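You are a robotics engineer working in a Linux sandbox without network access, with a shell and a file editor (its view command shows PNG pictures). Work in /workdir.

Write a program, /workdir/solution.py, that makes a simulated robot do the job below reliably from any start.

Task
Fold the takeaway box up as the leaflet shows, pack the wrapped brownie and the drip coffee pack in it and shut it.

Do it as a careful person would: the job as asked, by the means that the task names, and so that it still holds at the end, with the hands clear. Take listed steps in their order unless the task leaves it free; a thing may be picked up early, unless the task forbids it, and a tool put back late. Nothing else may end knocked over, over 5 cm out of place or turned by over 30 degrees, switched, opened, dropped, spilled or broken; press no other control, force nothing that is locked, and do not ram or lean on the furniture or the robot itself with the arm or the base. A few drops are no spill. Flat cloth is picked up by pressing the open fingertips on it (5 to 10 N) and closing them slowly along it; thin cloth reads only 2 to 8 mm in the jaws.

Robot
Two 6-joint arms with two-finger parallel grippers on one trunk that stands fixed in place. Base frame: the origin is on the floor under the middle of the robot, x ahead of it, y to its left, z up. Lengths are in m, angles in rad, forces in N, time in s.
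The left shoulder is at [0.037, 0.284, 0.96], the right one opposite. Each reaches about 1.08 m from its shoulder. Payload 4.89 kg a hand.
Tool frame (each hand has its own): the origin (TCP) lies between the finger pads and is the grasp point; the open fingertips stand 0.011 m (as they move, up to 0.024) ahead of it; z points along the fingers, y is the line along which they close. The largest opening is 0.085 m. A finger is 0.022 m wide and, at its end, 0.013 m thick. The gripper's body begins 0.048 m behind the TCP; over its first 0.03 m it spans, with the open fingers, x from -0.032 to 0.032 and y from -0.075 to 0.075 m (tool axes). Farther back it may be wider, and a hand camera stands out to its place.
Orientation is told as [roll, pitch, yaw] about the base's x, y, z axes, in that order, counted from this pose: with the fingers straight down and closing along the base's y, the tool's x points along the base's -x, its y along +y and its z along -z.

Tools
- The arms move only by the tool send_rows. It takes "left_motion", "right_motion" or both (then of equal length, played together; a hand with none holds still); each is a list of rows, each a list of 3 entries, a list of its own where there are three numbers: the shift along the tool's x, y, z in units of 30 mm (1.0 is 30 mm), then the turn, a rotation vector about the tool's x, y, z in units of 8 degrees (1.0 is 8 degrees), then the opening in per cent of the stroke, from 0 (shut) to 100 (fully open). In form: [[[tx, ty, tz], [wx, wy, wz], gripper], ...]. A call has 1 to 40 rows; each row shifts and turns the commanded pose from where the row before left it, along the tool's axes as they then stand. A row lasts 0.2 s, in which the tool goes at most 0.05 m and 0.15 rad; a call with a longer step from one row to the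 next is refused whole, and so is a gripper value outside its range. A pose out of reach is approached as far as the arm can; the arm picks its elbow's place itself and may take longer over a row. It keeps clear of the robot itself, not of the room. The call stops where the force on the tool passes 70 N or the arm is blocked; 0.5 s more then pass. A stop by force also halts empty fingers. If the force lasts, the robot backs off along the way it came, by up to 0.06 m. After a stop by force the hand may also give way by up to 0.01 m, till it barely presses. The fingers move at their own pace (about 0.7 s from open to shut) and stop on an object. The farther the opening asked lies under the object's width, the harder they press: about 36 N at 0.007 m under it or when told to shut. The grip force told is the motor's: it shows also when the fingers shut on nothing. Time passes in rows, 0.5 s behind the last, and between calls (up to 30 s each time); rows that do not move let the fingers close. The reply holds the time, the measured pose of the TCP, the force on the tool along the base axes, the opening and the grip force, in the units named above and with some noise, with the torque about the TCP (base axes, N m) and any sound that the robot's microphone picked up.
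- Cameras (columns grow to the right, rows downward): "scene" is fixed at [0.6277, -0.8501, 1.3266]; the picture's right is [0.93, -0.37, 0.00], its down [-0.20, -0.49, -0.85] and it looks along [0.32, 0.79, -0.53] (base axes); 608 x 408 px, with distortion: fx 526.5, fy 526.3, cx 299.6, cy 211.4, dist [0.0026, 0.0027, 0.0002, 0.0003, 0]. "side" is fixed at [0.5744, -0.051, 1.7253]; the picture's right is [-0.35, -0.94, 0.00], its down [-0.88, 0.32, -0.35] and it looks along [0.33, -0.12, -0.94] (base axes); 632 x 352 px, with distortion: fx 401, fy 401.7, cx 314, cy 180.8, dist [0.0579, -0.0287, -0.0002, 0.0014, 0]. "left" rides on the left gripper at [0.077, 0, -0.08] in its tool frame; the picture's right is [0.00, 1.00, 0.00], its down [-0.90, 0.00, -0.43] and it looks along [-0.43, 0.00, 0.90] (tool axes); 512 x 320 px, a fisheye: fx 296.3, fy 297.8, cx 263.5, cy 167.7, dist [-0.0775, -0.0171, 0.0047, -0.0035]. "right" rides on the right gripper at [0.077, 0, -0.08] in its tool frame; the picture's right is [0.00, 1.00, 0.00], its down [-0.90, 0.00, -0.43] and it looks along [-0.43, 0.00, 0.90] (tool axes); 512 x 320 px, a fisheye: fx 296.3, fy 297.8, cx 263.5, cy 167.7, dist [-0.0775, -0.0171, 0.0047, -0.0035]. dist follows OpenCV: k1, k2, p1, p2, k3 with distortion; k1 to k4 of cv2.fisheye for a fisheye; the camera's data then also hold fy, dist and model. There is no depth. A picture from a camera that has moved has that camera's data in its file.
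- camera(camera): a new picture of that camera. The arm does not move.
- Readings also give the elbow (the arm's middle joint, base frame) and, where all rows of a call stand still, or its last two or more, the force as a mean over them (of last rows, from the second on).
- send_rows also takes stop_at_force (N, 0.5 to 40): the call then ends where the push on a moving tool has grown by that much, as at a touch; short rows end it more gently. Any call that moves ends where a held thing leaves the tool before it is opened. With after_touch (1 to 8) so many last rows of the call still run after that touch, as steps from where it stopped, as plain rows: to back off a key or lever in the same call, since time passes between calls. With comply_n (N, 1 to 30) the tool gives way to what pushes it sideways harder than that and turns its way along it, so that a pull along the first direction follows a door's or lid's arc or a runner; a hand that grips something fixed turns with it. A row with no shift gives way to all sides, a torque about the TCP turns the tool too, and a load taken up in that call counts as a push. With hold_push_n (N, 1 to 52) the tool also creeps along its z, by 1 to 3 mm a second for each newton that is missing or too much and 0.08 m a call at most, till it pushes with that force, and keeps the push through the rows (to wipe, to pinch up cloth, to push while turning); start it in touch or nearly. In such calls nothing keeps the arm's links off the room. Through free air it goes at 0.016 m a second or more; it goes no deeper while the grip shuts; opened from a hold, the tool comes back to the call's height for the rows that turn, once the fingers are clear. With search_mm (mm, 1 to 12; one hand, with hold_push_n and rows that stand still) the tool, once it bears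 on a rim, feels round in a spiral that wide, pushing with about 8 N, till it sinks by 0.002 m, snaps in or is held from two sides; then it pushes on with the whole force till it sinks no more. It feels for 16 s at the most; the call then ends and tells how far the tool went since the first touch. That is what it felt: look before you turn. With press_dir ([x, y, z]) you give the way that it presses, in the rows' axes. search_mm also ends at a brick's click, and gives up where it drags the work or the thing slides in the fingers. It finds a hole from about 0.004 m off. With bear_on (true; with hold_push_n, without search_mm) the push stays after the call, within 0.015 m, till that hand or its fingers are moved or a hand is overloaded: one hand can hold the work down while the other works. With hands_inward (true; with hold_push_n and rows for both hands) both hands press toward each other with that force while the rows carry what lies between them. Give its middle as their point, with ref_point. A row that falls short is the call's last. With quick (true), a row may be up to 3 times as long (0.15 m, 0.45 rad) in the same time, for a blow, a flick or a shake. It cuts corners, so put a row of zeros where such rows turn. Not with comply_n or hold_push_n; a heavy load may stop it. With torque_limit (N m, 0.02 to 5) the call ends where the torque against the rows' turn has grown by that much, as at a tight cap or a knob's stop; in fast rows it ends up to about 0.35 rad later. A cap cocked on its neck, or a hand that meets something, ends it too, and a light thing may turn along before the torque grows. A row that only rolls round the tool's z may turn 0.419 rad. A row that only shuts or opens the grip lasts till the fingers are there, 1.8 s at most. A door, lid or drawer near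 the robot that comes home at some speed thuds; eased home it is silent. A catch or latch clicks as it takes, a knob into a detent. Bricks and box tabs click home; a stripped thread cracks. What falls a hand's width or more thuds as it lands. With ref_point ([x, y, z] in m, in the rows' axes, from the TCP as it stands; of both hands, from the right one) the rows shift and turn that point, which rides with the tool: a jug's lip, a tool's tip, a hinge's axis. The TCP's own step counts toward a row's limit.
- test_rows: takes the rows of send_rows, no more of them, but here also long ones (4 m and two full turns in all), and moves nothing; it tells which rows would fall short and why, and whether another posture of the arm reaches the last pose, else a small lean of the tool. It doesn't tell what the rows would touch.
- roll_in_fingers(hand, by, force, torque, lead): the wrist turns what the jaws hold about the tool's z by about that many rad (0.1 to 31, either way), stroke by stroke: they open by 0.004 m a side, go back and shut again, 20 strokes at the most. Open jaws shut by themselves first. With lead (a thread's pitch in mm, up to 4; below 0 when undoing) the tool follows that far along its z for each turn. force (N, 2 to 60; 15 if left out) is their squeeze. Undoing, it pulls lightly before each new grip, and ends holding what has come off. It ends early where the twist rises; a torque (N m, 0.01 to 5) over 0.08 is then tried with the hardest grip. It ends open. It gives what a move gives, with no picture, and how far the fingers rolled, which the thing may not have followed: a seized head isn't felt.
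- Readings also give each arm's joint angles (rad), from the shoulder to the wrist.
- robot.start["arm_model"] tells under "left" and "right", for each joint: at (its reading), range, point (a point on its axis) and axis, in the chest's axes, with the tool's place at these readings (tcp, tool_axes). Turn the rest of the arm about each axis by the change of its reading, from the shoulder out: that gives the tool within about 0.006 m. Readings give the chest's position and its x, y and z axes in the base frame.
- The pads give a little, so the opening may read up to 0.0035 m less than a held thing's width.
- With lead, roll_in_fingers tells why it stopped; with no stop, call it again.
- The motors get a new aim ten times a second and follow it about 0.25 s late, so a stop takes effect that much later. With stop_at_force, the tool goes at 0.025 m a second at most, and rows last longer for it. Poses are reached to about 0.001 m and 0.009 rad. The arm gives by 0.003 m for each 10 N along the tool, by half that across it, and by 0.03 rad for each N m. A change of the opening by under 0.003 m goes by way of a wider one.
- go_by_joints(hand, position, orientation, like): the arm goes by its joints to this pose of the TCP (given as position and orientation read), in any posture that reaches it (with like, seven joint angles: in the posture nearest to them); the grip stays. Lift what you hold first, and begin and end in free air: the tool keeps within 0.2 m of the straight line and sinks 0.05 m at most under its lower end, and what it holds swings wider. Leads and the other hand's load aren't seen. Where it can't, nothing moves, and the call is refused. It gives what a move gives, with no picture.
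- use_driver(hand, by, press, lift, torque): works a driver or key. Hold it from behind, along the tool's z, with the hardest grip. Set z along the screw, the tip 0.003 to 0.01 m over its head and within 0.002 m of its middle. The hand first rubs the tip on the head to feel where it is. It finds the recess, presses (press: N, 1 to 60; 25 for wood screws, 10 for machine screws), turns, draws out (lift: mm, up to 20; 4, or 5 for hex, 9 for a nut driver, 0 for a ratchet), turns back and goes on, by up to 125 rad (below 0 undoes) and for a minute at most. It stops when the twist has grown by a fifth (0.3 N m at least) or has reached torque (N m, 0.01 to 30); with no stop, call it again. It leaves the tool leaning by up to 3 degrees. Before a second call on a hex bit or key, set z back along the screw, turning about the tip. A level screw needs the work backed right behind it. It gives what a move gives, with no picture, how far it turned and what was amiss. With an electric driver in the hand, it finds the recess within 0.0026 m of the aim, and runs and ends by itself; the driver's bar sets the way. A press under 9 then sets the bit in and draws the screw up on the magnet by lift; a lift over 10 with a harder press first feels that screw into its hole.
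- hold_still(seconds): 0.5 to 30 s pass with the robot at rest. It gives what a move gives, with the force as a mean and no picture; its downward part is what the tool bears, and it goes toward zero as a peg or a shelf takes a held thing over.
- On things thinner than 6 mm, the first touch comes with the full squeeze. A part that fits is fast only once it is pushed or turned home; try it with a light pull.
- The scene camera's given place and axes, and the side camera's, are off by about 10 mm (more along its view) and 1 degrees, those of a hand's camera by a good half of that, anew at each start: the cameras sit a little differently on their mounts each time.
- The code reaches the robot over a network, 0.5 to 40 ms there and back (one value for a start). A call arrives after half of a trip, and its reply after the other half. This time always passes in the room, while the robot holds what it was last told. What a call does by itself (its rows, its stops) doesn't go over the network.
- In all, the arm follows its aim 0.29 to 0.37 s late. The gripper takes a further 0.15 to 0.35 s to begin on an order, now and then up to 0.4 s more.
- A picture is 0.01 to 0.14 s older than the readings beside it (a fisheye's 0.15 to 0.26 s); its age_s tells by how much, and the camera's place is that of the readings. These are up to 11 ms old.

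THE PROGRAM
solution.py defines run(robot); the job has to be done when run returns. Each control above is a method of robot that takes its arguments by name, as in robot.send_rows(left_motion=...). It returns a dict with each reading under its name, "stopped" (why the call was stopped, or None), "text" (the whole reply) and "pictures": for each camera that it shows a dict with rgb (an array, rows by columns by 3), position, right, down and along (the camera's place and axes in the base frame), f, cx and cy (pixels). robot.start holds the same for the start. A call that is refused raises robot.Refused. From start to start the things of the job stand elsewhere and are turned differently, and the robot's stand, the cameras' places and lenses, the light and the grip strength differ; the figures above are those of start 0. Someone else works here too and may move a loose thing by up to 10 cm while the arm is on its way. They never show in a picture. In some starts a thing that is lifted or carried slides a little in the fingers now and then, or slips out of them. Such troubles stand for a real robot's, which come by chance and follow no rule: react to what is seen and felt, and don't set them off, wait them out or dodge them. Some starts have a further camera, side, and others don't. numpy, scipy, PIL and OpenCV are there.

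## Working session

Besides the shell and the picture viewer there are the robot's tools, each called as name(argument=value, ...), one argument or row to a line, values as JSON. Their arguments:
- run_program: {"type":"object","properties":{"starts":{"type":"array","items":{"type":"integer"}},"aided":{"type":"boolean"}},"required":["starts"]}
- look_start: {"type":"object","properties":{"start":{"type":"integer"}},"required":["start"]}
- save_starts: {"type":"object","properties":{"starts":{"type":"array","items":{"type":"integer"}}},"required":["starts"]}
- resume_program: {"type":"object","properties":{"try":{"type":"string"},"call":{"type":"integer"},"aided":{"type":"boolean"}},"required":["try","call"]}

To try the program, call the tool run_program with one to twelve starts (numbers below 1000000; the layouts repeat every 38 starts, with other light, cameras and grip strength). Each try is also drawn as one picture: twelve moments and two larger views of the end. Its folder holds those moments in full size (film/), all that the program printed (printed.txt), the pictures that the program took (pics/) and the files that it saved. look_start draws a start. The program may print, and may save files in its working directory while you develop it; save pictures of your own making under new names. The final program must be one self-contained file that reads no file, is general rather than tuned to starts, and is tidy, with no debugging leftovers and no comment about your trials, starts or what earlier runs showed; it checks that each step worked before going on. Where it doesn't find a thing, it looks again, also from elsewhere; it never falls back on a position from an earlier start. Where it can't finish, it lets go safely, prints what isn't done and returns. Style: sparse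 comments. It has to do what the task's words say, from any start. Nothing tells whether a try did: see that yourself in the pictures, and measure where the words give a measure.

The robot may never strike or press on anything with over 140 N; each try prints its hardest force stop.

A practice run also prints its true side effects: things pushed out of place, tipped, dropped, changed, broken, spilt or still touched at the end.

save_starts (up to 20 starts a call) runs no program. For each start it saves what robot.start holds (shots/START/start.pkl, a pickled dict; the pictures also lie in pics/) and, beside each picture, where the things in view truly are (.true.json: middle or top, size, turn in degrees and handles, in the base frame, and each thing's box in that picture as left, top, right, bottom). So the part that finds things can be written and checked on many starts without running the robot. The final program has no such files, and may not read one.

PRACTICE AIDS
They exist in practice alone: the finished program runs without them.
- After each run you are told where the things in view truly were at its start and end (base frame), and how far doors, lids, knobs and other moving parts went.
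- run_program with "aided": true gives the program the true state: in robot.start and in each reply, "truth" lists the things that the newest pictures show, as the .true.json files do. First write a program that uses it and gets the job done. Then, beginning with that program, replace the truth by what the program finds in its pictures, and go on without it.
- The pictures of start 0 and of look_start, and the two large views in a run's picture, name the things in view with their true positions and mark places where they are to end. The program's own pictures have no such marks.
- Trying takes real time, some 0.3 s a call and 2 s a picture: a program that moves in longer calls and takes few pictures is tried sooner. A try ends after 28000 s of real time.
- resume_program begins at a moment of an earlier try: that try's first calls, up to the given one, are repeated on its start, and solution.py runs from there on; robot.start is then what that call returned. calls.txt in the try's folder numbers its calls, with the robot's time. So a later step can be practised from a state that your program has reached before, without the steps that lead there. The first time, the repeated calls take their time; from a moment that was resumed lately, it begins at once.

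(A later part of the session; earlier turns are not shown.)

```bash
cd /workdir && wc -l src/*.py && cat src/a_base.py src/b_vision.py
```

```text
  104 src/a_base.py
  203 src/b_vision.py
  137 src/c_arms.py
  172 src/d_poses.py
  197 src/e_job.py
  407 src/f_steps.py
   22 src/g_run.py
 1242 total
"""Folds the takeaway box, packs the coffee and the brownie and shuts the lid.

Lengths are in mm and angles in degrees. The box's frame has its origin on the board under the
middle of the floor, u toward the lid, v to the left and z up. A side s is +1 (left) or -1 (right).
"""
import re
from itertools import product
from typing import NamedTuple

import cv2
import numpy as np
from scipy.spatial.transform import Rotation

LEFT, RIGHT = 1, -1
HAND = {LEFT: 'left', RIGHT: 'right'}
U, V, Z = np.eye(3)
UPRIGHT = np.diag([-1.0, 1.0, -1.0])
SHOULDER = np.array([60.0, 420.0, 960.0])
LEAFLET_DEPTH, SHELF_DEPTH, SHELF_HEIGHT = 450, 350, 490  # from the table's near edge


class Failed(Exception):
    pass


def vec(*values):
    return np.array(values, float)


def unit(v):
    return v / np.linalg.norm(v, axis=-1, keepdims=True)


def sin(a):
    return np.sin(np.radians(a))


def cos(a):
    return np.cos(np.radians(a))


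def way(a):
    return vec(cos(a), 0, sin(a))


def heading(a):
    return vec(cos(a), sin(a), 0)


def wrap(a, period=360):
    return (a + period / 2) % period - period / 2


def turn(axis, a):
    return Rotation.from_rotvec(axis * np.radians(a)).as_matrix()


def frame(z, y):
    z = unit(z)
    y = unit(y - z * (y @ z))
    return np.column_stack([np.cross(y, z), y, z])


def lean(ahead=0, left=0, spin=0):
    """Fingers down, the hand's body leaning toward +u and +v."""
    return turn(V, ahead) @ turn(U, -left) @ turn(Z, spin) @ UPRIGHT


def tip_length(gap):
    return np.interp(gap, (0, 20.6, 42.9, 64, 85), (23.9, 24.0, 22.0, 17.9, 10.9))


class Pose(NamedTuple):
    p: np.ndarray
    R: np.ndarray
    gap: float = 0

    def shift(self, u=0, v=0, z=0):
        return self._replace(p=self.p + (u, v, z))

    def back(self, distance):
        return self._replace(p=self.p - distance * self.R[:, 2])

    def opened(self, gap):
        return self._replace(gap=gap)

    def height(self):
        half, tip = self.gap / 2, tip_length(self.gap)
        corners = np.abs(self.R[2, :2]) @ vec((11, 9), (half + 6.35, half + 13))
        return self.p[2] + (self.R[2, 2] * vec(tip, tip - 4) - corners).min()

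    def at_height(self, z):
        return self.shift(z=z - self.height())

    def toward(self, other, share):
        step = Rotation.from_matrix(self.R.T @ other.R).as_rotvec()
        return Pose(self.p + share * (other.p - self.p), self.R @ Rotation.from_rotvec(share * step).as_matrix(), other.gap)


def tip_at(point, R, gap=0, x=0, y=0, up=0):
    """The pose that brings the finger's point (x, y, up from its tip) to this point."""
    return Pose(vec(*point) - R @ vec(x, y, tip_length(gap) - up), R, gap)


HALF = 1.5
SIZES = {'coffee': (95, 48, 16), 'brownie': (75, 46, 17)}
GRIP_TILTS = {'coffee': 28, 'brownie': 18}
HAND_BODY = (((-60, 45), (-46, 46), (-200, -45)), ((-55, 55), (-55, 55), (-290, -190)), ((30, 100), (-26, 26), (-130, -72)))


def mirrored(*half):
    return [*half, *[(u, -v) for u, v in reversed(half)]]


def slab(outline, height):
    return vec(*[(*point, z) for z in (0, height) for point in outline])


def make_panels():
    """Each panel's parent, crease direction and corners in the flat blank; the first lies on its crease."""
    panels = {'floor': (None, U, mirrored((-44, 88), (44, 88))),
              'front': ('floor', V, mirrored((-44, 86.5), (-102.3, 86.5))),
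              'back': ('floor', -V, mirrored((44, 86.5), (102, 86.5))),
              'lid': ('back', -V, mirrored((102, 78), (186.5, 78))),
              'flap': ('lid', -V, mirrored((186.5, 73), (222, 73), (233, 66), (238, 53)))}
    ear = vec((46.5, 85), (100.5, 85), (100, 101), (84, 125.5), (46.5, 125.5))
    for s in HAND:
        for key, parent, outline in (
                (('ear', -1, s), 'front', ear * (-1, 1)), (('ear', 1, s), 'back', ear),
                (('outer', s), 'floor', vec((-45.5, 88), (45.5, 88), (45.5, 146.3), (-45.5, 146.3))),
                (('top', s), ('outer', s), vec((-42, 146.3), (42, 146.3), (42, 153), (-42, 153))),
                (('inner', s), ('top', s), vec((-41.5, 153), (41.5, 153), (38.5, 209.5), (-38.5, 209.5))),
                (('wing', s), 'lid', vec((104, 77), (179, 77), (163, 127), (150, 125), (128, 113), (111, 95)))):
            panels[key] = (parent, s * U, outline * (1, s))
    return {key: (parent, axis, slab(outline, 2 * HALF)) for key, (parent, axis, outline) in panels.items()}


PANELS = make_panels()


def placing(state):
    return turn(Z, state['yaw']), vec(state['x'], state['y'], state['z'])


def box_shape(state):
    frames, solids = {None: placing(state)}, []
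    for key, (parent, axis, corners) in PANELS.items():
        R, origin = frames[parent]
        if state.get(key):
            pivot, fold = corners[0] + HALF * Z, turn(axis, state[key])
            R, origin = R @ fold, origin + R @ (pivot - fold @ pivot)
        frames[key] = R, origin
        solids.append(corners @ R.T + origin)
    return solids


def item_shape(state):
    (length, width, height), (R, origin) = state['size'], placing(state)
    return [slab(mirrored((-length / 2, width / 2), (length / 2, width / 2)), height) @ R.T + origin]


def sample(image, points):
    points = points.astype(np.float32)
    return cv2.remap(image, points[..., 0], points[..., 1], cv2.INTER_LINEAR)


def fill(image, points, value=1):
    cv2.fillConvexPoly(image, cv2.convexHull(np.int32(np.clip(points, -2000, 2000) * 16)), value, shift=4)


class Picture:
    """An undistorted picture. Its layer `pale` is +1 on card and packs, -1 on wood and 0 where it cannot tell."""

    def __init__(self, camera, data, mounts, hands):
        self.camera, self.f = camera, data['f']
        self.place = 1000 * vec(*data['position']), vec(data['right'], data['down'], data['along'])
        self.mount(mounts)
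        fisheye = data.get('model') == 'fisheye'
        size = np.int32(vec(*data['rgb'].shape[1::-1]) * (1.55 if fisheye else 1))
        self.centre = size / 2
        lens = vec((self.f, 0, data['cx']), (0, data.get('fy', self.f), data['cy']), (0, 0, 1))
        ideal = vec((self.f, 0, self.centre[0]), (0, self.f, self.centre[1]), (0, 0, 1))
        maps = (cv2.fisheye if fisheye else cv2).initUndistortRectifyMap(
            lens, vec(*data.get('dist', [0] * 4)), np.eye(3), ideal, tuple(size.tolist()), cv2.CV_32FC1)
        rgb = cv2.remap(cv2.GaussianBlur(np.float32(data['rgb']), (0, 0), 0.6), *maps, cv2.INTER_LINEAR)
        self.red, self.green, blue = cv2.split(rgb + 3)
        self.ratio = np.minimum(blue / self.red, 1)
        self.known = cv2.erode(np.float32(rgb.sum(2) > 25), np.ones((3, 3)))
        for s, hand in hands.items():
            self.hide(hand, HAND[s] == camera)
        warmth = self.red - blue
        wood = np.median(np.append(warmth[self.ratio < 0.35], 100))
        self.pale = self.known * np.float32(np.clip(np.minimum((self.ratio - 0.45) / 0.08, (0.75 - warmth / wood) / 0.1), -1, 1))

    def mount(self, values):
        """Corrects the camera's place, axes and blur by the values known for it."""
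        if (self.camera, 0) in values or not hasattr(self, 'eye'):
            error, (eye, axes) = vec(*[values.get((self.camera, i), 0) for i in range(7)]), self.place
            self.eye, self.axes, self.blur = eye + error[:3] @ axes, turn(error[3:6], 1) @ axes, error[6]

    def hide(self, hand, own):
        half, tip = hand.gap / 2, tip_length(hand.gap)
        blocks = [((-x, x), side * vec(*y), z) for side in HAND for x, y, z in (
            (15, (half - 4, half + 17), (tip - 45, tip + 4)), (17, (half, half + 37), (-45, tip - 27)), (22, (0, 78), (-80, -38)))]
        for block in blocks + ([] if own else list(HAND_BODY)):
            corners = hand.p + vec(*product(*block)) @ hand.R.T
            if ((corners - self.eye) @ self.axes[2]).max() > 20:
                fill(self.known, self.project(corners), 0)

    def project(self, points):
        local = (points - self.eye) @ self.axes.T
        return self.centre + self.f * local[..., :2] / np.maximum(local[..., 2:], 5)

    def outline(self, solids):
        mask = np.zeros_like(self.pale)
        for solid in solids:
            fill(mask, self.project(solid))
        return mask

    def edges(self, solids, reach):
        """Pairs points of the silhouette with the nearest steps from wood to something paler."""
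        corners, rows, first = self.project(np.vstack(solids)), [], 0
        for solid in solids:
            hull = first + cv2.convexHull(np.float32(corners[first:first + len(solid)]), returnPoints=False)[:, 0]
            for i, j in zip(hull, np.roll(hull, -1)):
                count = min(int(np.linalg.norm(corners[j] - corners[i]) / 5), 100)
                rows += [(i, j, (n + 0.5) / count) for n in range(count)]
            first += len(solid)
        i, j, t = vec(*rows or [(0, 1, 0)]).T
        blend = np.eye(first)[np.int32(i)] * (1 - t[:, None]) + np.eye(first)[np.int32(j)] * t[:, None]
        points, normals = self.project(blend @ np.vstack(solids)), unit(corners[np.int32(j)] - corners[np.int32(i)])[:, ::-1] * (1, -1)
        offsets = np.arange(-reach - 3, reach + 3.1, 0.5)
        lines = points[:, None] + offsets[:, None] * normals[:, None]
        ratio, pale = sample(self.ratio, lines), sample(self.pale, lines)
        step = (ratio[:, 4:-8] - ratio[:, 8:-4]) * (pale[:, :-12] > 0) * (pale[:, 12:] < 0)
        best = np.argmax(step * np.exp(-(offsets[6:-6] / reach) ** 2), axis=1)
        near = step * (np.abs(np.arange(step.shape[1]) - best[:, None]) < 4)
        weights = np.maximum(near - near.max(1, keepdims=True) / 2, 1e-9)
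        found = points + normals * (weights @ offsets[6:-6] / weights.sum(1))[:, None]
        outside = points[:, None] + vec((2,), (4,)) * normals[:, None]
        visible = (sample(self.outline(solids), outside).max(1) < 0.5) & (np.abs(pale[:, [2 * reach, -2 * reach - 1]]).min(1) > 0.2)
        keep = visible & (near.max(1) > 0.07)
        return blend[keep], normals[keep], found[keep], visible.sum()


def refine(pictures, shape, state, spreads, reaches=(12, 8, 5, 3)):
    """Fits the values named in spreads. Returns the new state and each picture's share of silhouette that fits."""
    keys, scales = list(spreads), vec(*spreads.values())
    start, x = vec(*[state.get(key, 0) for key in keys]), np.zeros(len(keys))

    def trial(x):
        values = state | dict(zip(keys, start + x * scales))
        for picture in pictures:
            picture.mount(values)
        return values

    def misfits(x):
        corners = np.vstack(shape(trial(x)))
        return [((picture.project(blend @ corners) - found) * normals).sum(1) + picture.blur
                for picture, (blend, normals, found, _) in zip(pictures, pairs)]

    for reach in reaches:
        solids = shape(trial(x))
        pairs = [picture.edges(solids, reach) for picture in pictures]
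        misfit = np.concatenate(misfits(x))
        slopes = np.column_stack([np.concatenate(misfits(x + 0.01 * e)) - misfit for e in np.eye(len(x))]) / 0.01
        change = np.zeros(len(x))
        for width in reach * vec(1, 0.6, 0.4, 0.3, 0.3):
            weighted = slopes.T / (1 + ((misfit + slopes @ change) / width) ** 2) ** 2 / 2
            change = -np.linalg.solve(weighted @ slopes + np.eye(len(x)), weighted @ misfit + x)
        x = x + change
    return trial(x), [(np.abs(misfit) < 1.5).sum() / (pair[3] + 10) for misfit, pair in zip(misfits(x), pairs)]


def scan(pictures, shape, state, ranges, cost=0):
    """Tries a grid of values for the one whose silhouette covers most card and least wood."""
    def merit(values):
        solids = shape(state | values)
        return (sum(np.vdot(picture.outline(solids), picture.pale) for picture in pictures)
                - cost * sum(abs(value - state[key]) for key, value in values.items()))
    return state | max((dict(zip(ranges, values)) for values in product(*ranges.values())), key=merit)


def ground(centre, radius, z, cell):
    steps = np.arange(-radius, radius + 1, cell)
    return np.stack(np.broadcast_arrays(centre[0] + steps, centre[1] + steps[:, None], z), axis=-1)


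def search(layers, shape, state, grids, yaws):
    """Finds where the shape, seen from above, lies on the layers with a rim of wood around it."""
    cell, best = grids[0][0, 1, 0] - grids[0][0, 0, 0], (-np.inf, None)
    plans = [sum(sample(layer, picture.project(grid)) for picture, layer in layers) for grid in grids]
    for yaw in yaws:
        solids = shape(state | {'x': 0, 'y': 0, 'z': 0, 'yaw': yaw})
        radius = int(np.abs(np.vstack(solids)).max() / cell) + 6
        inside = np.zeros((2 * radius + 1,) * 2, np.float32)
        for solid in solids:
            fill(inside, solid[:, :2] / cell + radius)
        rim = cv2.dilate(inside, np.ones((9, 9))) - cv2.dilate(inside, np.ones((3, 3)))
        for grid, plan in zip(grids, plans):
            match = np.minimum(*[cv2.filter2D(plan, -1, kernel, borderType=cv2.BORDER_CONSTANT)
                                 for kernel in (inside / inside.sum(), -rim / rim.sum())])
            if match.max() > best[0]:
                best = match.max(), state | dict(zip('xyz', grid.reshape(-1, 3)[match.argmax()]), yaw=yaw)
    return best
```

```bash
cd /workdir && cat src/c_arms.py src/d_poses.py
```

```text
class Arms:
    """Moves the hands through poses given in the box's frame."""

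    def __init__(self, robot):
        self.robot, self.last = robot, robot.start
        self.origin, self.axes = np.zeros(3), np.eye(3)
        self.aims = {s: self.measured(s) for s in HAND}
        self.samples = {s: 0 for s in HAND}
        self.bearing = {s: False for s in HAND}
        self.carrying = False

    def measured(self, s):
        R = Rotation.from_euler('xyz', self.last[HAND[s] + '_orientation']).as_matrix() @ UPRIGHT
        return Pose(1000 * vec(*self.last[HAND[s] + '_position']), R, self.gap(s))

    def local(self, pose):
        return Pose(self.axes.T @ (pose.p - self.origin), self.axes.T @ pose.R, pose.gap)

    def world(self, pose):
        return Pose(self.origin + self.axes @ pose.p, self.axes @ pose.R, pose.gap)

    def aim(self, s):
        return self.local(self.aims[s])

    def pose(self, s):
        return self.local(self.measured(s))

    def gap(self, s):
        return 1000 * self.last[HAND[s] + '_opening']

    def force(self, s):
        return self.axes.T @ vec(*self.last[HAND[s] + '_wrist_force'])

    def anchor(self, s):
        self.aims[s] = self.measured(s).opened(self.aims[s].gap)
        self.samples[s] = 0

    def sample(self, paths, step):
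        now, samples = {s: self.aims[s] for s in paths}, []
        for i in range(max(map(len, paths.values()))):
            goals = {s: self.world(path[min(i, len(path) - 1)]) for s, path in paths.items()}
            size = max(max(np.linalg.norm(goals[s].p - now[s].p) / step,
                           Rotation.from_matrix(now[s].R.T @ goals[s].R).magnitude() / 0.13) for s in paths)
            count = max(1, int(np.ceil(size - 1e-6)))
            samples += [{s: now[s].toward(goals[s], (j + 1) / count) for s in paths} for j in range(count)]
            now = goals
        return samples

    def rows(self, s, samples):
        poses = [self.aims[s]] + [sample[s] for sample in samples]
        return [[(a.R.T @ (b.p - a.p) / 30).tolist(),
                 (Rotation.from_matrix(a.R.T @ b.R).as_rotvec() / np.radians(8)).tolist(),
                 float(np.clip(b.gap / 0.85, 0, 100))] for a, b in zip(poses, poses[1:])]

    def move(self, paths, step=35, wait=0, **options):
        """Returns False if the motion ended early at a touch or with the load lost."""
        samples = self.sample(paths, step)
        samples += samples[-1:] * wait
        while samples:
            part, samples = samples[:40], samples[40:]
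            self.last = self.robot.send_rows(**{HAND[s] + '_motion': self.rows(s, part) for s in paths}, **options)
            stopped, short = self.last['stopped'], 'short by' in self.last['text']
            for s in paths:
                self.aims[s] = part[-1][s]
                if stopped or short or 'hold_push_n' in options:
                    self.anchor(s)
                elif np.linalg.norm(self.force(s)) < 2.2:
                    # Rows are relative, so free readings are averaged into the aim to cancel its offset.
                    self.samples[s] = min(self.samples[s] + 1, 3)
                    self.aims[s] = self.aims[s].toward(self.measured(s).opened(self.aims[s].gap), 1 / self.samples[s])
            if stopped and 'held thing' in stopped:
                if self.carrying:
                    return False
                rest = part[int(re.search(r'row (\d+)', stopped).group(1)) - 1:] + samples
                samples = self.sample({s: [self.local(sample[s]) for sample in rest] for s in paths}, step + 1)
            elif stopped and 'stop_at_force' in options:
                return False
            elif stopped:
                raise Failed('a hand was stopped: ' + stopped)
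            elif short and max(np.linalg.norm(self.aims[s].p - part[-1][s].p) for s in paths) > 15:
                raise Failed('a pose is out of reach')
        return True

    def go(self, s, *path, **options):
        return self.move({s: path}, **options)

    def arrive(self, s, *path, **options):
        self.go(s, *path, **options)
        self.go(s, path[-1])

    def grip(self, s, gap, wait=4):
        self.go(s, self.aim(s).opened(gap), wait=wait)
        return self.gap(s)

    def touch(self, s, z, force=3):
        return not self.go(s, self.aim(s).at_height(z), step=3, stop_at_force=force)

    def push(self, s, path, force, **options):
        return self.go(s, *path, hold_push_n=force, press_dir=(-path[0].R[2]).tolist(), **options)

    def bear(self, s, force, wait=7):
        self.push(s, [self.aim(s)], force, wait=wait, bear_on=True)
        self.bearing[s] = True

    def relax(self, s, force):
        for _ in range(3):
            sideways = self.force(s)[:2]
            if np.linalg.norm(sideways) < 3:
                break
            self.push(s, [self.aim(s).shift(*sideways / 2.8)], force, wait=2, bear_on=True)

    def lift(self, s, z=32):
        self.go(s, self.aim(s).shift(z=z), step=10, wait=1)
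        self.anchor(s)
        self.samples[s], self.bearing[s] = 1, False

    def dwell(self, seconds=8):
        self.last = self.robot.hold_still(seconds=seconds)


def strain(s, points, tool, table):
    """Grows from 0 as a TCP and tool direction bring the arm near its limits, the wall shelf or the leaflet."""
    base, (axes, origin) = SHOULDER * (1, s, 1), placing(table)
    wrist = points - 242 * tool - base
    bearing = np.arctan2(wrist[..., 1], wrist[..., 0]) + s * np.arcsin(133 / np.maximum(np.hypot(wrist[..., 0], wrist[..., 1]), 133))
    side = np.stack([-np.sin(bearing), np.cos(bearing), 0 * bearing], axis=-1)
    link = np.cross(tool, side)
    end = wrist - 99.7 * unit(link) + 133 * s * side
    span = np.linalg.norm(end, axis=-1, keepdims=True)
    along = (span ** 2 + 425 ** 2 - 392 ** 2) / (2 * span)
    elbow = unit(end) * along + np.cross(unit(end), side) * np.sqrt(np.maximum(425 ** 2 - along ** 2, 0))
    arm = (vec(wrist, *np.linspace(elbow, end, 7)) + base - origin) @ axes
    excesses = ((span[..., 0] - 770) / 30, (0.4 - np.linalg.norm(link, axis=-1)) / 0.15, (arm[0, ..., 0] - LEAFLET_DEPTH + 90) / 20,
                (np.minimum(arm[..., 0] - SHELF_DEPTH, arm[..., 2] - SHELF_HEIGHT).max(0) + 90) / 20)
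    return sum(np.maximum(excess, 0) ** 2 for excess in excesses)


LID_HINGE = vec(43, 0, 59.8)
LID, FLAP = 84.5, 51.5
FINGERTIPS = vec(*[(a * x, b * y, z) for a in (1, -1) for b in (1, -1) for x, y, z in ((11, 6.35, 0), (9, 13, -4))])
ONE_FINGER = vec(*[(a * x, y, z) for a in (1, -1) for x, y, z in ((11, -3, 0), (11, 3.35, 0), (9, 10, -4))])
HOLD_FRONT = tip_at((-33, -20, 12), lean(-30), 85, x=11)
HOLD_REAR = tip_at((36, 70, 12), lean(), 85, x=-11)


def tips_on(point, normal, R):
    return tip_at(point - normal * (FINGERTIPS @ R.T @ normal).min(), R)


def finger_on(s, point, normal, R):
    return point - normal * (ONE_FINGER * (1, -s, 1) @ R.T @ normal).min()


def camera_pose(eye, target, spin=0, gap=0):
    along = unit(vec(*target) - eye)
    right = unit(heading(90 + spin) - along * (heading(90 + spin) @ along))
    R = turn(right, 25.5) @ frame(along, right)
    return Pose(vec(*eye) - R @ vec(77, 0, -80), R, gap)


def aside(s):
    return Pose(vec(-110, 260 * s, 150), lean(), 85)


def hold_side(s):
    return tip_at((0, 80 * s, 12), lean(), 85)


def lid_axes(back, lid):
    return vec(44, 0, HALF) + 58 * way(back), way(back + lid), way(back + lid + 90)


def wing_edge(s, back, lid, press=0, tilt=20, up=0, v=97):
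    hinge, along, inner = lid_axes(back, lid)
    point = hinge + (77 - (v - 78) * 0.327 - press) * along + s * v * V - HALF * inner
    return tip_at(point, turn(Z, 18 * s) @ lean(0, tilt * s), x=11, y=0 if up else 6.35 * s, up=up)


def lid_pinch(back, slope, gap=0, sink=1):
    hinge, along, inner = lid_axes(back, slope - back)
    R = frame(V - along, inner)
    return Pose(hinge + 62 * along - 50 * V - sink * Z, R, gap).back(24)


def front_edge(a, press=0, tilt=0, up=0):
    point = vec(-44, -50, HALF) + (58.3 - press) * way(180 - a) + HALF * way(270 - a)
    return tip_at(point, lean(-tilt), x=-11, up=up)


def front_face(s, a):
    R = lean(-np.interp(a, (40, 60, 100, 150), (45, 45, 35, 20)), s * np.interp(a, (60, 120), (0, 18)))
    point = vec(-44, 50 * s, HALF) + np.interp(a, (40, 90, 150), (50, 42, 44)) * way(180 - a) + HALF * way(270 - a)
    return tips_on(point, way(270 - a), R)


def ear_face(k, s, a, wall=90):
    """k is +1 for an ear of the back wall and -1 for one of the front wall."""
    up, inner = vec(k * cos(wall), 0, sin(wall)), vec(-k * sin(wall), 0, cos(wall))
    e = max(a, -4)
    along, normal = cos(e) * s * V + sin(e) * inner, sin(e) * s * V - cos(e) * inner
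    swing = 40 * vec(k * (sin(e) - sin(a)), s * (cos(a) - cos(e)), 0)
    R = turn(Z, -k * s * np.interp(a, (-30, 0, 60), (4, 12, 0))) @ lean(
        -k * np.interp(a, (60, 130), (0, 6)), s * np.interp(a, (-20, 0, 60, 130), (53, 51, 44, 28)))
    point = vec(44 * k, 85 * s, HALF) + 10 * up + np.interp(a, (0, 90), (30, 27)) * along + HALF * normal + swing
    return tips_on(point, normal, R).at_height(np.interp(a, (-50, -5, 30, 60, 100, 120, 150), (10, 5.5, 8, 13, 19, 19, 13)))


def side_point(s, outer, top, inner, reach):
    """A point on the outside of the side's inner wall, and the normal there."""
    def along(a):
        return vec(0, s * cos(a), sin(a))
    normal = along(outer + top + inner - 90)
    hinge = vec(0, 88 * s, HALF) + 58.3 * along(outer) + 6.7 * along(outer + top)
    return hinge + reach * along(outer + top + inner) + HALF * normal, normal


def side_edge(s, inner, press=0):
    return tip_at(side_point(s, 0, 0, inner, 59 - press)[0], lean(spin=-90 * s), x=-11)


def side_flat(s, outer, inner, lap=14):
    point = side_point(s, outer, 0, inner, 59)[0] + (0, s * lap * np.tan(np.radians(max(outer + inner - 90, 0))), -lap)
    return tip_at(point, lean(spin=-90 * s), x=-11)


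def side_face(s, outer, top, inner, reach, tilt, gap):
    R = lean(0, s * tilt)
    return tip_at(finger_on(s, *side_point(s, outer, top, inner, reach), R), R, gap, y=-s * (gap / 2 + 3))


def side_pinch(s, gap, z, tilt):
    width = max(gap, 9.7)
    return tip_at((0, s * (90.5 if gap else 89.5), z), lean(0, s * tilt), width, y=s * width / 2).opened(gap)


def wall_grip(s, gap=0):
    return tip_at((-8, 84.7 * s, 23), lean(-12), 9.7).opened(gap)


def wall_top(s):
    return tip_at((0, 89.5 * s, 61.3), lean(0, 25 * s, -90 * s), x=-2.7)


def flap_pinch(s, slope, a, gap=0):
    along = way(slope + a)
    R = frame(-cos(30) * s * V - sin(30) * along, -s * way(slope + a + 90))
    return Pose(LID_HINGE + LID * way(slope) + 24 * along + 48 * s * V, R, gap).back(24)


def wing_pinch(s, slope, a, gap=0):
    inner = way(slope + 90)
    along = s * cos(a) * V + sin(a) * inner
    R = frame(-cos(30) * along - sin(30) * way(slope), sin(a) * V - s * cos(a) * inner)
    return Pose(LID_HINGE + 46 * way(slope) + 77 * s * V + 20 * along, R, gap).back(24)


def wing_face(s, slope, a, gap=45):
    """With no gap given, the second finger backs the lid."""
    inner = way(slope + 90)
    R = frame(-cos(30) * s * V - sin(30) * way(slope), -s * inner)
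    normal = s * sin(a) * V - cos(a) * inner
    point = LID_HINGE + 50 * way(slope) + s * (77 + 35 * cos(a)) * V + 35 * sin(a) * inner + HALF * normal
    point = finger_on(s, point, normal, R)
    if gap is None:
        gap = (point - LID_HINGE) @ inner - 1
    return tip_at(point, R, gap, y=-s * (gap / 2 + 3))


def lid_back(s, slope):
    R = lean(0, 25 * s)
    if slope < 90:
        return tip_at(LID_HINGE + (LID + HALF) * way(slope) + 10 * s * V, R, x=11, up=18)
    return tips_on(LID_HINGE + 68 * way(slope) + HALF * way(slope - 90) + 16 * s * V, way(slope - 90), R)


def flap_tip(s, u, z, tilt):
    pose = tip_at((0, 32 * s, 0), lean(tilt, 18 * s)).at_height(z)
    corner = pose.p + pose.R @ vec(-11, 0, 24)
    contact = corner + pose.R[:, 2] * (z + 8 - corner[2]) / pose.R[2, 2]
    return pose.shift(u=u - contact[0])


def lid_top(s, u, z):
    return tip_at((u, 35 * s, 0), lean(0, 25 * s, -90 * s)).at_height(z)


def back_face(s, u):
    return tip_at((u, 0, 0), lean(0, 22 * s), x=11).at_height(45)


def back_needs():
    return [(RIGHT, pose) for pose in (lid_pinch(22, 62), lid_pinch(75, 48), lid_pinch(75, 48).shift(-10, -90, 10))]


def wall_needs():
    needs = [(LEFT, wing_edge(LEFT, 78, -45, -20, 35, 16).shift(v=v)) for v in (0, 70)]
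    for s in HAND:
        needs += [(s, ear_face(1, s, -50).shift(9, 60 * s, 60)), (s, side_face(s, 40, 0, 10, 8, 66, 0).shift(v=70 * s, z=70))]
    return needs


def wing_needs(s):
    return [(s, wing_face(s, 44, 28).back(30))] + [(s, flap_pinch(s, 47, 0).shift(v=60 * s))] * (s == RIGHT)


def lid_needs():
    return [(LEFT, lid_back(LEFT, 34).shift(12, v, 20)) for v in (0, 110)] + [(RIGHT, wall_top(RIGHT).shift(z=60))]
```

```bash
cd /workdir && cat src/e_job.py
```

```text
CREASES = [key for key in PANELS if key != 'floor']
EDGE_MARGIN = 25
MOUNT_SPREADS = {(camera, i): spread for camera in HAND.values() for i, spread in enumerate((5, 5, 5, 0.6, 0.6, 0.6, 0.5))}
VIEWS = ((-100, 210, 250), (-150, 230, 330), (-20, 270, 300))


def table_edge(pictures, box):
    """A frame on the table's near edge, in front of the box, with its x pointing into the table."""
    grid = ground((box['x'], box['y']), 450, box['z'], 5)
    votes = vec(*[sample(picture.pale, picture.project(grid)) for picture in pictures])
    wood = cv2.morphologyEx(np.uint8((votes.min(0) < -0.5) & (votes.max(0) < 0.5)), cv2.MORPH_OPEN, np.ones((3, 3)))
    _, labels, stats, _ = cv2.connectedComponentsWithStats(wood)
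    points = grid[labels == 1 + stats[1:, cv2.CC_STAT_AREA].argmax()] - placing(box)[1]
    gap, yaw = min((-(points @ heading(yaw)).min(), yaw) for yaw in range(-70, 71))
    return dict(zip('xyz', placing(box)[1] - gap * heading(yaw)), yaw=yaw)


class Job:
    """Keeps what is known of the box, the packs and the table, and the cameras' corrections."""

    def __init__(self, robot):
        self.robot, self.arms = robot, Arms(robot)
        self.mounts, self.items, self.box, self.table = {}, {}, {}, {}

    def picture(self, camera, reply=None):
        data = (reply or self.robot.camera(camera=camera))['pictures'][camera]
        return Picture(camera, data, self.mounts, {s: self.arms.measured(s) for s in HAND})

    def settle(self, box):
        self.box = box
        self.arms.axes, self.arms.origin = placing(box)

    def find_blank(self, pictures, centre, heights):
        grids = [ground(centre, 560, z, 8) for z in heights]
        return search([(picture, picture.pale) for picture in pictures], box_shape, dict.fromkeys(CREASES, 0), grids, range(0, 360, 10))

    def strain(self, s, pose):
        pose = self.arms.world(pose)
        return strain(s, pose.p, pose.R[:, 2], self.table)

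    def vantage(self, s, eye, target, spin=0):
        """The camera's pose, drawn toward the table's edge as far as the arm needs it."""
        inward = self.arms.axes.T @ heading(self.table['yaw'])
        poses = [camera_pose(eye - back * inward, target, spin, 85) for back in range(0, 241, 30)]
        return min(poses, key=lambda pose: max(self.strain(s, pose), 0.3))

    def view(self, s, eye=VIEWS[0]):
        return self.vantage(s, vec(*eye) * (1, s, 1), (30, 20 * s, 20))

    def stereo(self, eye, target, spin=0):
        """Pictures from both hands, mirrored but for the spin."""
        shift = spin / 2 * V
        self.arms.move({s: [self.vantage(s, vec(*eye) * (1, s, 1) + shift - 110 * heading(spin),
                                         vec(*target) * (1, s, 1) + shift, spin)] for s in HAND}, wait=2)
        return [self.picture(camera) for camera in HAND.values()]

    def survey(self):
        """Finds the blank and the table's edge, and calibrates the hands' cameras on the blank."""
        arms, start = self.arms, self.robot.start
        pictures = [self.picture(camera, start) for camera in start['pictures']]
        for attempt in range(4):
            score, box = self.find_blank(pictures, (750, 0), range(600, 901, 20))
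            if score > 0.6:
                self.table = table_edge(pictures, box)
                arms.axes, arms.origin = placing(self.table)[0], placing(box)[1] + 68 * heading(box['yaw'])
                pictures = self.stereo((-80, 200, 330), (-10, 110, 0))
                for spin in (55, -55):
                    pictures += self.stereo((-30, 115, 250), (-20, 100, 0), spin)
                pictures += self.stereo((-60, 210, 250), (-40, 20, 0))
                box = self.find_blank(pictures, arms.origin, box['z'] + np.arange(-30, 31, 10))[1]
                box, shares = refine(pictures, box_shape, box, {'x': 20, 'y': 20, 'z': 20, 'yaw': 8} | MOUNT_SPREADS, (25, 16, 10, 6, 4, 3))
                if min(shares) > 0.55:
                    self.mounts = {key: box.pop(key) for key in MOUNT_SPREADS}
                    self.table = table_edge(pictures, box)
                    self.settle(box | {'yaw': wrap(box['yaw'])})
                    for name in SIZES:
                        self.spot(name, pictures, arms.origin, 560)
                    return
            arms.axes, arms.origin = np.eye(3), np.zeros(3)
            arms.move({s: [Pose(vec(480, 200 * s - 80, 1000), lean(-20, spin=30 * (attempt - 1)), 85)] for s in HAND}, wait=2)
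            pictures = [self.picture(camera) for camera in start['pictures']]
        raise Failed('the blank was not found')

    def fit_box(self, pictures, box, doubtful):
        for key in doubtful:
            box = scan(pictures, box_shape, box, {key: [box[key], *range(-60 if key == 'lid' else 0, 125, 6)]}, 4)
        spreads = {'x': 6, 'y': 6, 'yaw': 3} | {key: 8 for key in CREASES if box[key]}
        box, shares = refine(pictures, box_shape, box, spreads)
        return min(shares), box

    def refind_box(self, pictures, box):
        for step, count in ((15, 8), (5, 2)):
            box = scan(pictures, box_shape, box, {key: box[key] + step * np.arange(-count, count + 1) for key in 'xy'})
            box = scan(pictures, box_shape, box, {'yaw': box['yaw'] + step / 3 * np.arange(-count, count + 1)})
        return box

    def look(self, s, expected=None):
        """Measures the box's place and creases with a free hand; expected holds the creases just worked on."""
        expected, pictures = expected or {}, []
        for eye in VIEWS:
            self.arms.go(s, self.view(s, eye), wait=2)
            pictures.append(self.picture(HAND[s]))
            guess = self.box | expected
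            share, box = self.fit_box(pictures, guess, expected)
            if share < 0.55:
                share, box = max((share, box), self.fit_box(pictures, self.refind_box(pictures, guess), expected), key=lambda fit: fit[0])
            if share > 0.45:
                self.settle(box)
                for name in self.items:
                    self.spot(name, pictures, placing(self.items[name])[1], 170)
                return box
        raise Failed('the box was not recognised')

    def spot(self, name, pictures, centre, radius):
        """Looks for a pack on the board and notes its place if it is seen."""
        layers = []
        for picture in pictures:
            green = np.clip((picture.green / picture.red - 1) / 0.05, -1, 1) * (1 if name == 'coffee' else -1)
            layers.append((picture, np.minimum(picture.pale, green) * picture.known * (1 - picture.outline(box_shape(self.box)))))
        z = self.box['z']
        score, item = search(layers, item_shape, {'size': SIZES[name]}, [ground(centre, radius, z + 11, 4)], range(0, 180, 10))
        if score < 0.45:
            return False
        item, shares = refine(pictures, item_shape, item | {'z': z}, {'x': 10, 'y': 10, 'yaw': 10}, (10, 6, 4, 3))
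        if max(shares) > 0.45:
            self.items[name] = item
        return max(shares) > 0.45

    def seek(self, s, name):
        """Finds a pack from above where it was last seen, else anywhere around the box."""
        arms = self.arms
        places = [arms.axes.T @ (placing(self.items[name])[1] - arms.origin)] if name in self.items else []
        for place in places + [vec(170, 240 * s, 0), vec(30, 300 * s, 0)]:
            arms.go(s, self.vantage(s, place + (-170, 0, 270), place), wait=2)
            if self.spot(name, [self.picture(HAND[s])], arms.origin + arms.axes @ place, 300):
                return True
        return False

    def hold(self, s, pose, force, *via):
        """Presses the box down with one hand, at 9 mm under the pose, and checks that with the other."""
        arms = self.arms
        for _ in range(4):
            arms.arrive(s, *via, pose.shift(z=8), pose)
            landed = arms.touch(s, pose.height() - 16) and abs(arms.pose(s).height() - pose.height() + 9) < 4
            if landed:
                print('touch height', round(arms.pose(s).height() - pose.height() + 12, 2), 'true', round(arms.measured(s).height() - 748, 2))
                arms.bear(s, force)
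                print('bear height true', round(arms.measured(s).height() - 748, 2))
                arms.relax(s, force)
                self.look(-s)
                if np.linalg.norm((arms.pose(s).p - pose.p)[:2]) < 4:
                    return
            arms.lift(s, 70)
            self.look(-s)
            via = [pose.shift(z=70)]
        raise Failed('the box could not be held down')

    def best_place(self, needs):
        """The place for the box, near its present one, from which the hands reach the poses needed."""
        axes, origin = placing(self.table)
        now = vec(self.box['x'], self.box['y'], self.box['yaw'])
        places = vec(now, *[(*(origin + axes @ (depth, across, 0))[:2], self.table['yaw'] + yaw) for depth, across, yaw
                            in product(range(70, 160, 6), range(-120, 121, 15), range(-50, 41, 5))])
        turns = Rotation.from_rotvec(np.outer(places[:, 2], Z), degrees=True).as_matrix()
        centres = places * (1, 1, 0) + self.box['z'] * Z
        depths = [(centres + turns @ corner - origin) @ axes[:, 0] for corner in PANELS['floor'][2]]
        cost = np.max([strain(s, centres + turns @ pose.p, turns @ pose.R[:, 2], self.table) for s, pose in needs], axis=0)
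        cost += np.maximum(EDGE_MARGIN - np.min(depths, axis=0), 0)
        change = np.linalg.norm((places - now) / (200, 100, 50), axis=1)
        cost += change + 0.3 * (change > 0)
        return dict(zip(('x', 'y', 'yaw'), places[cost.argmin()]))

    def slide(self, s, goal, force):
        """Drags the box along the board with the hand that holds it."""
        arms, box = self.arms, self.box
        grip, path = arms.aim(s), []
        change = {key: goal[key] - box[key] for key in goal}
        count = int(np.ceil(np.linalg.norm(vec(*change.values()) / (6, 6, 3))))
        for share in np.linspace(0, 1, count + 1)[1:]:
            axes, origin = placing(box | {key: box[key] + share * change[key] for key in goal})
            path.append(arms.local(Pose(origin + axes @ grip.p, axes @ grip.R, grip.gap)))
        arms.push(s, path, min(force, 20), wait=2, bear_on=True)
        self.settle(box | goal)
        arms.bear(s, force, 4)
        arms.relax(s, force)

    def station(self, s, force, needs):
        goal = self.best_place(needs)
        if any(goal[key] != self.box[key] for key in goal):
            self.slide(s, goal, force)
            self.look(-s)

    def pinch(self, s, low, high, what):
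        if not low < self.arms.grip(s, 0) < high:
            raise Failed(what + ' was missed')
```

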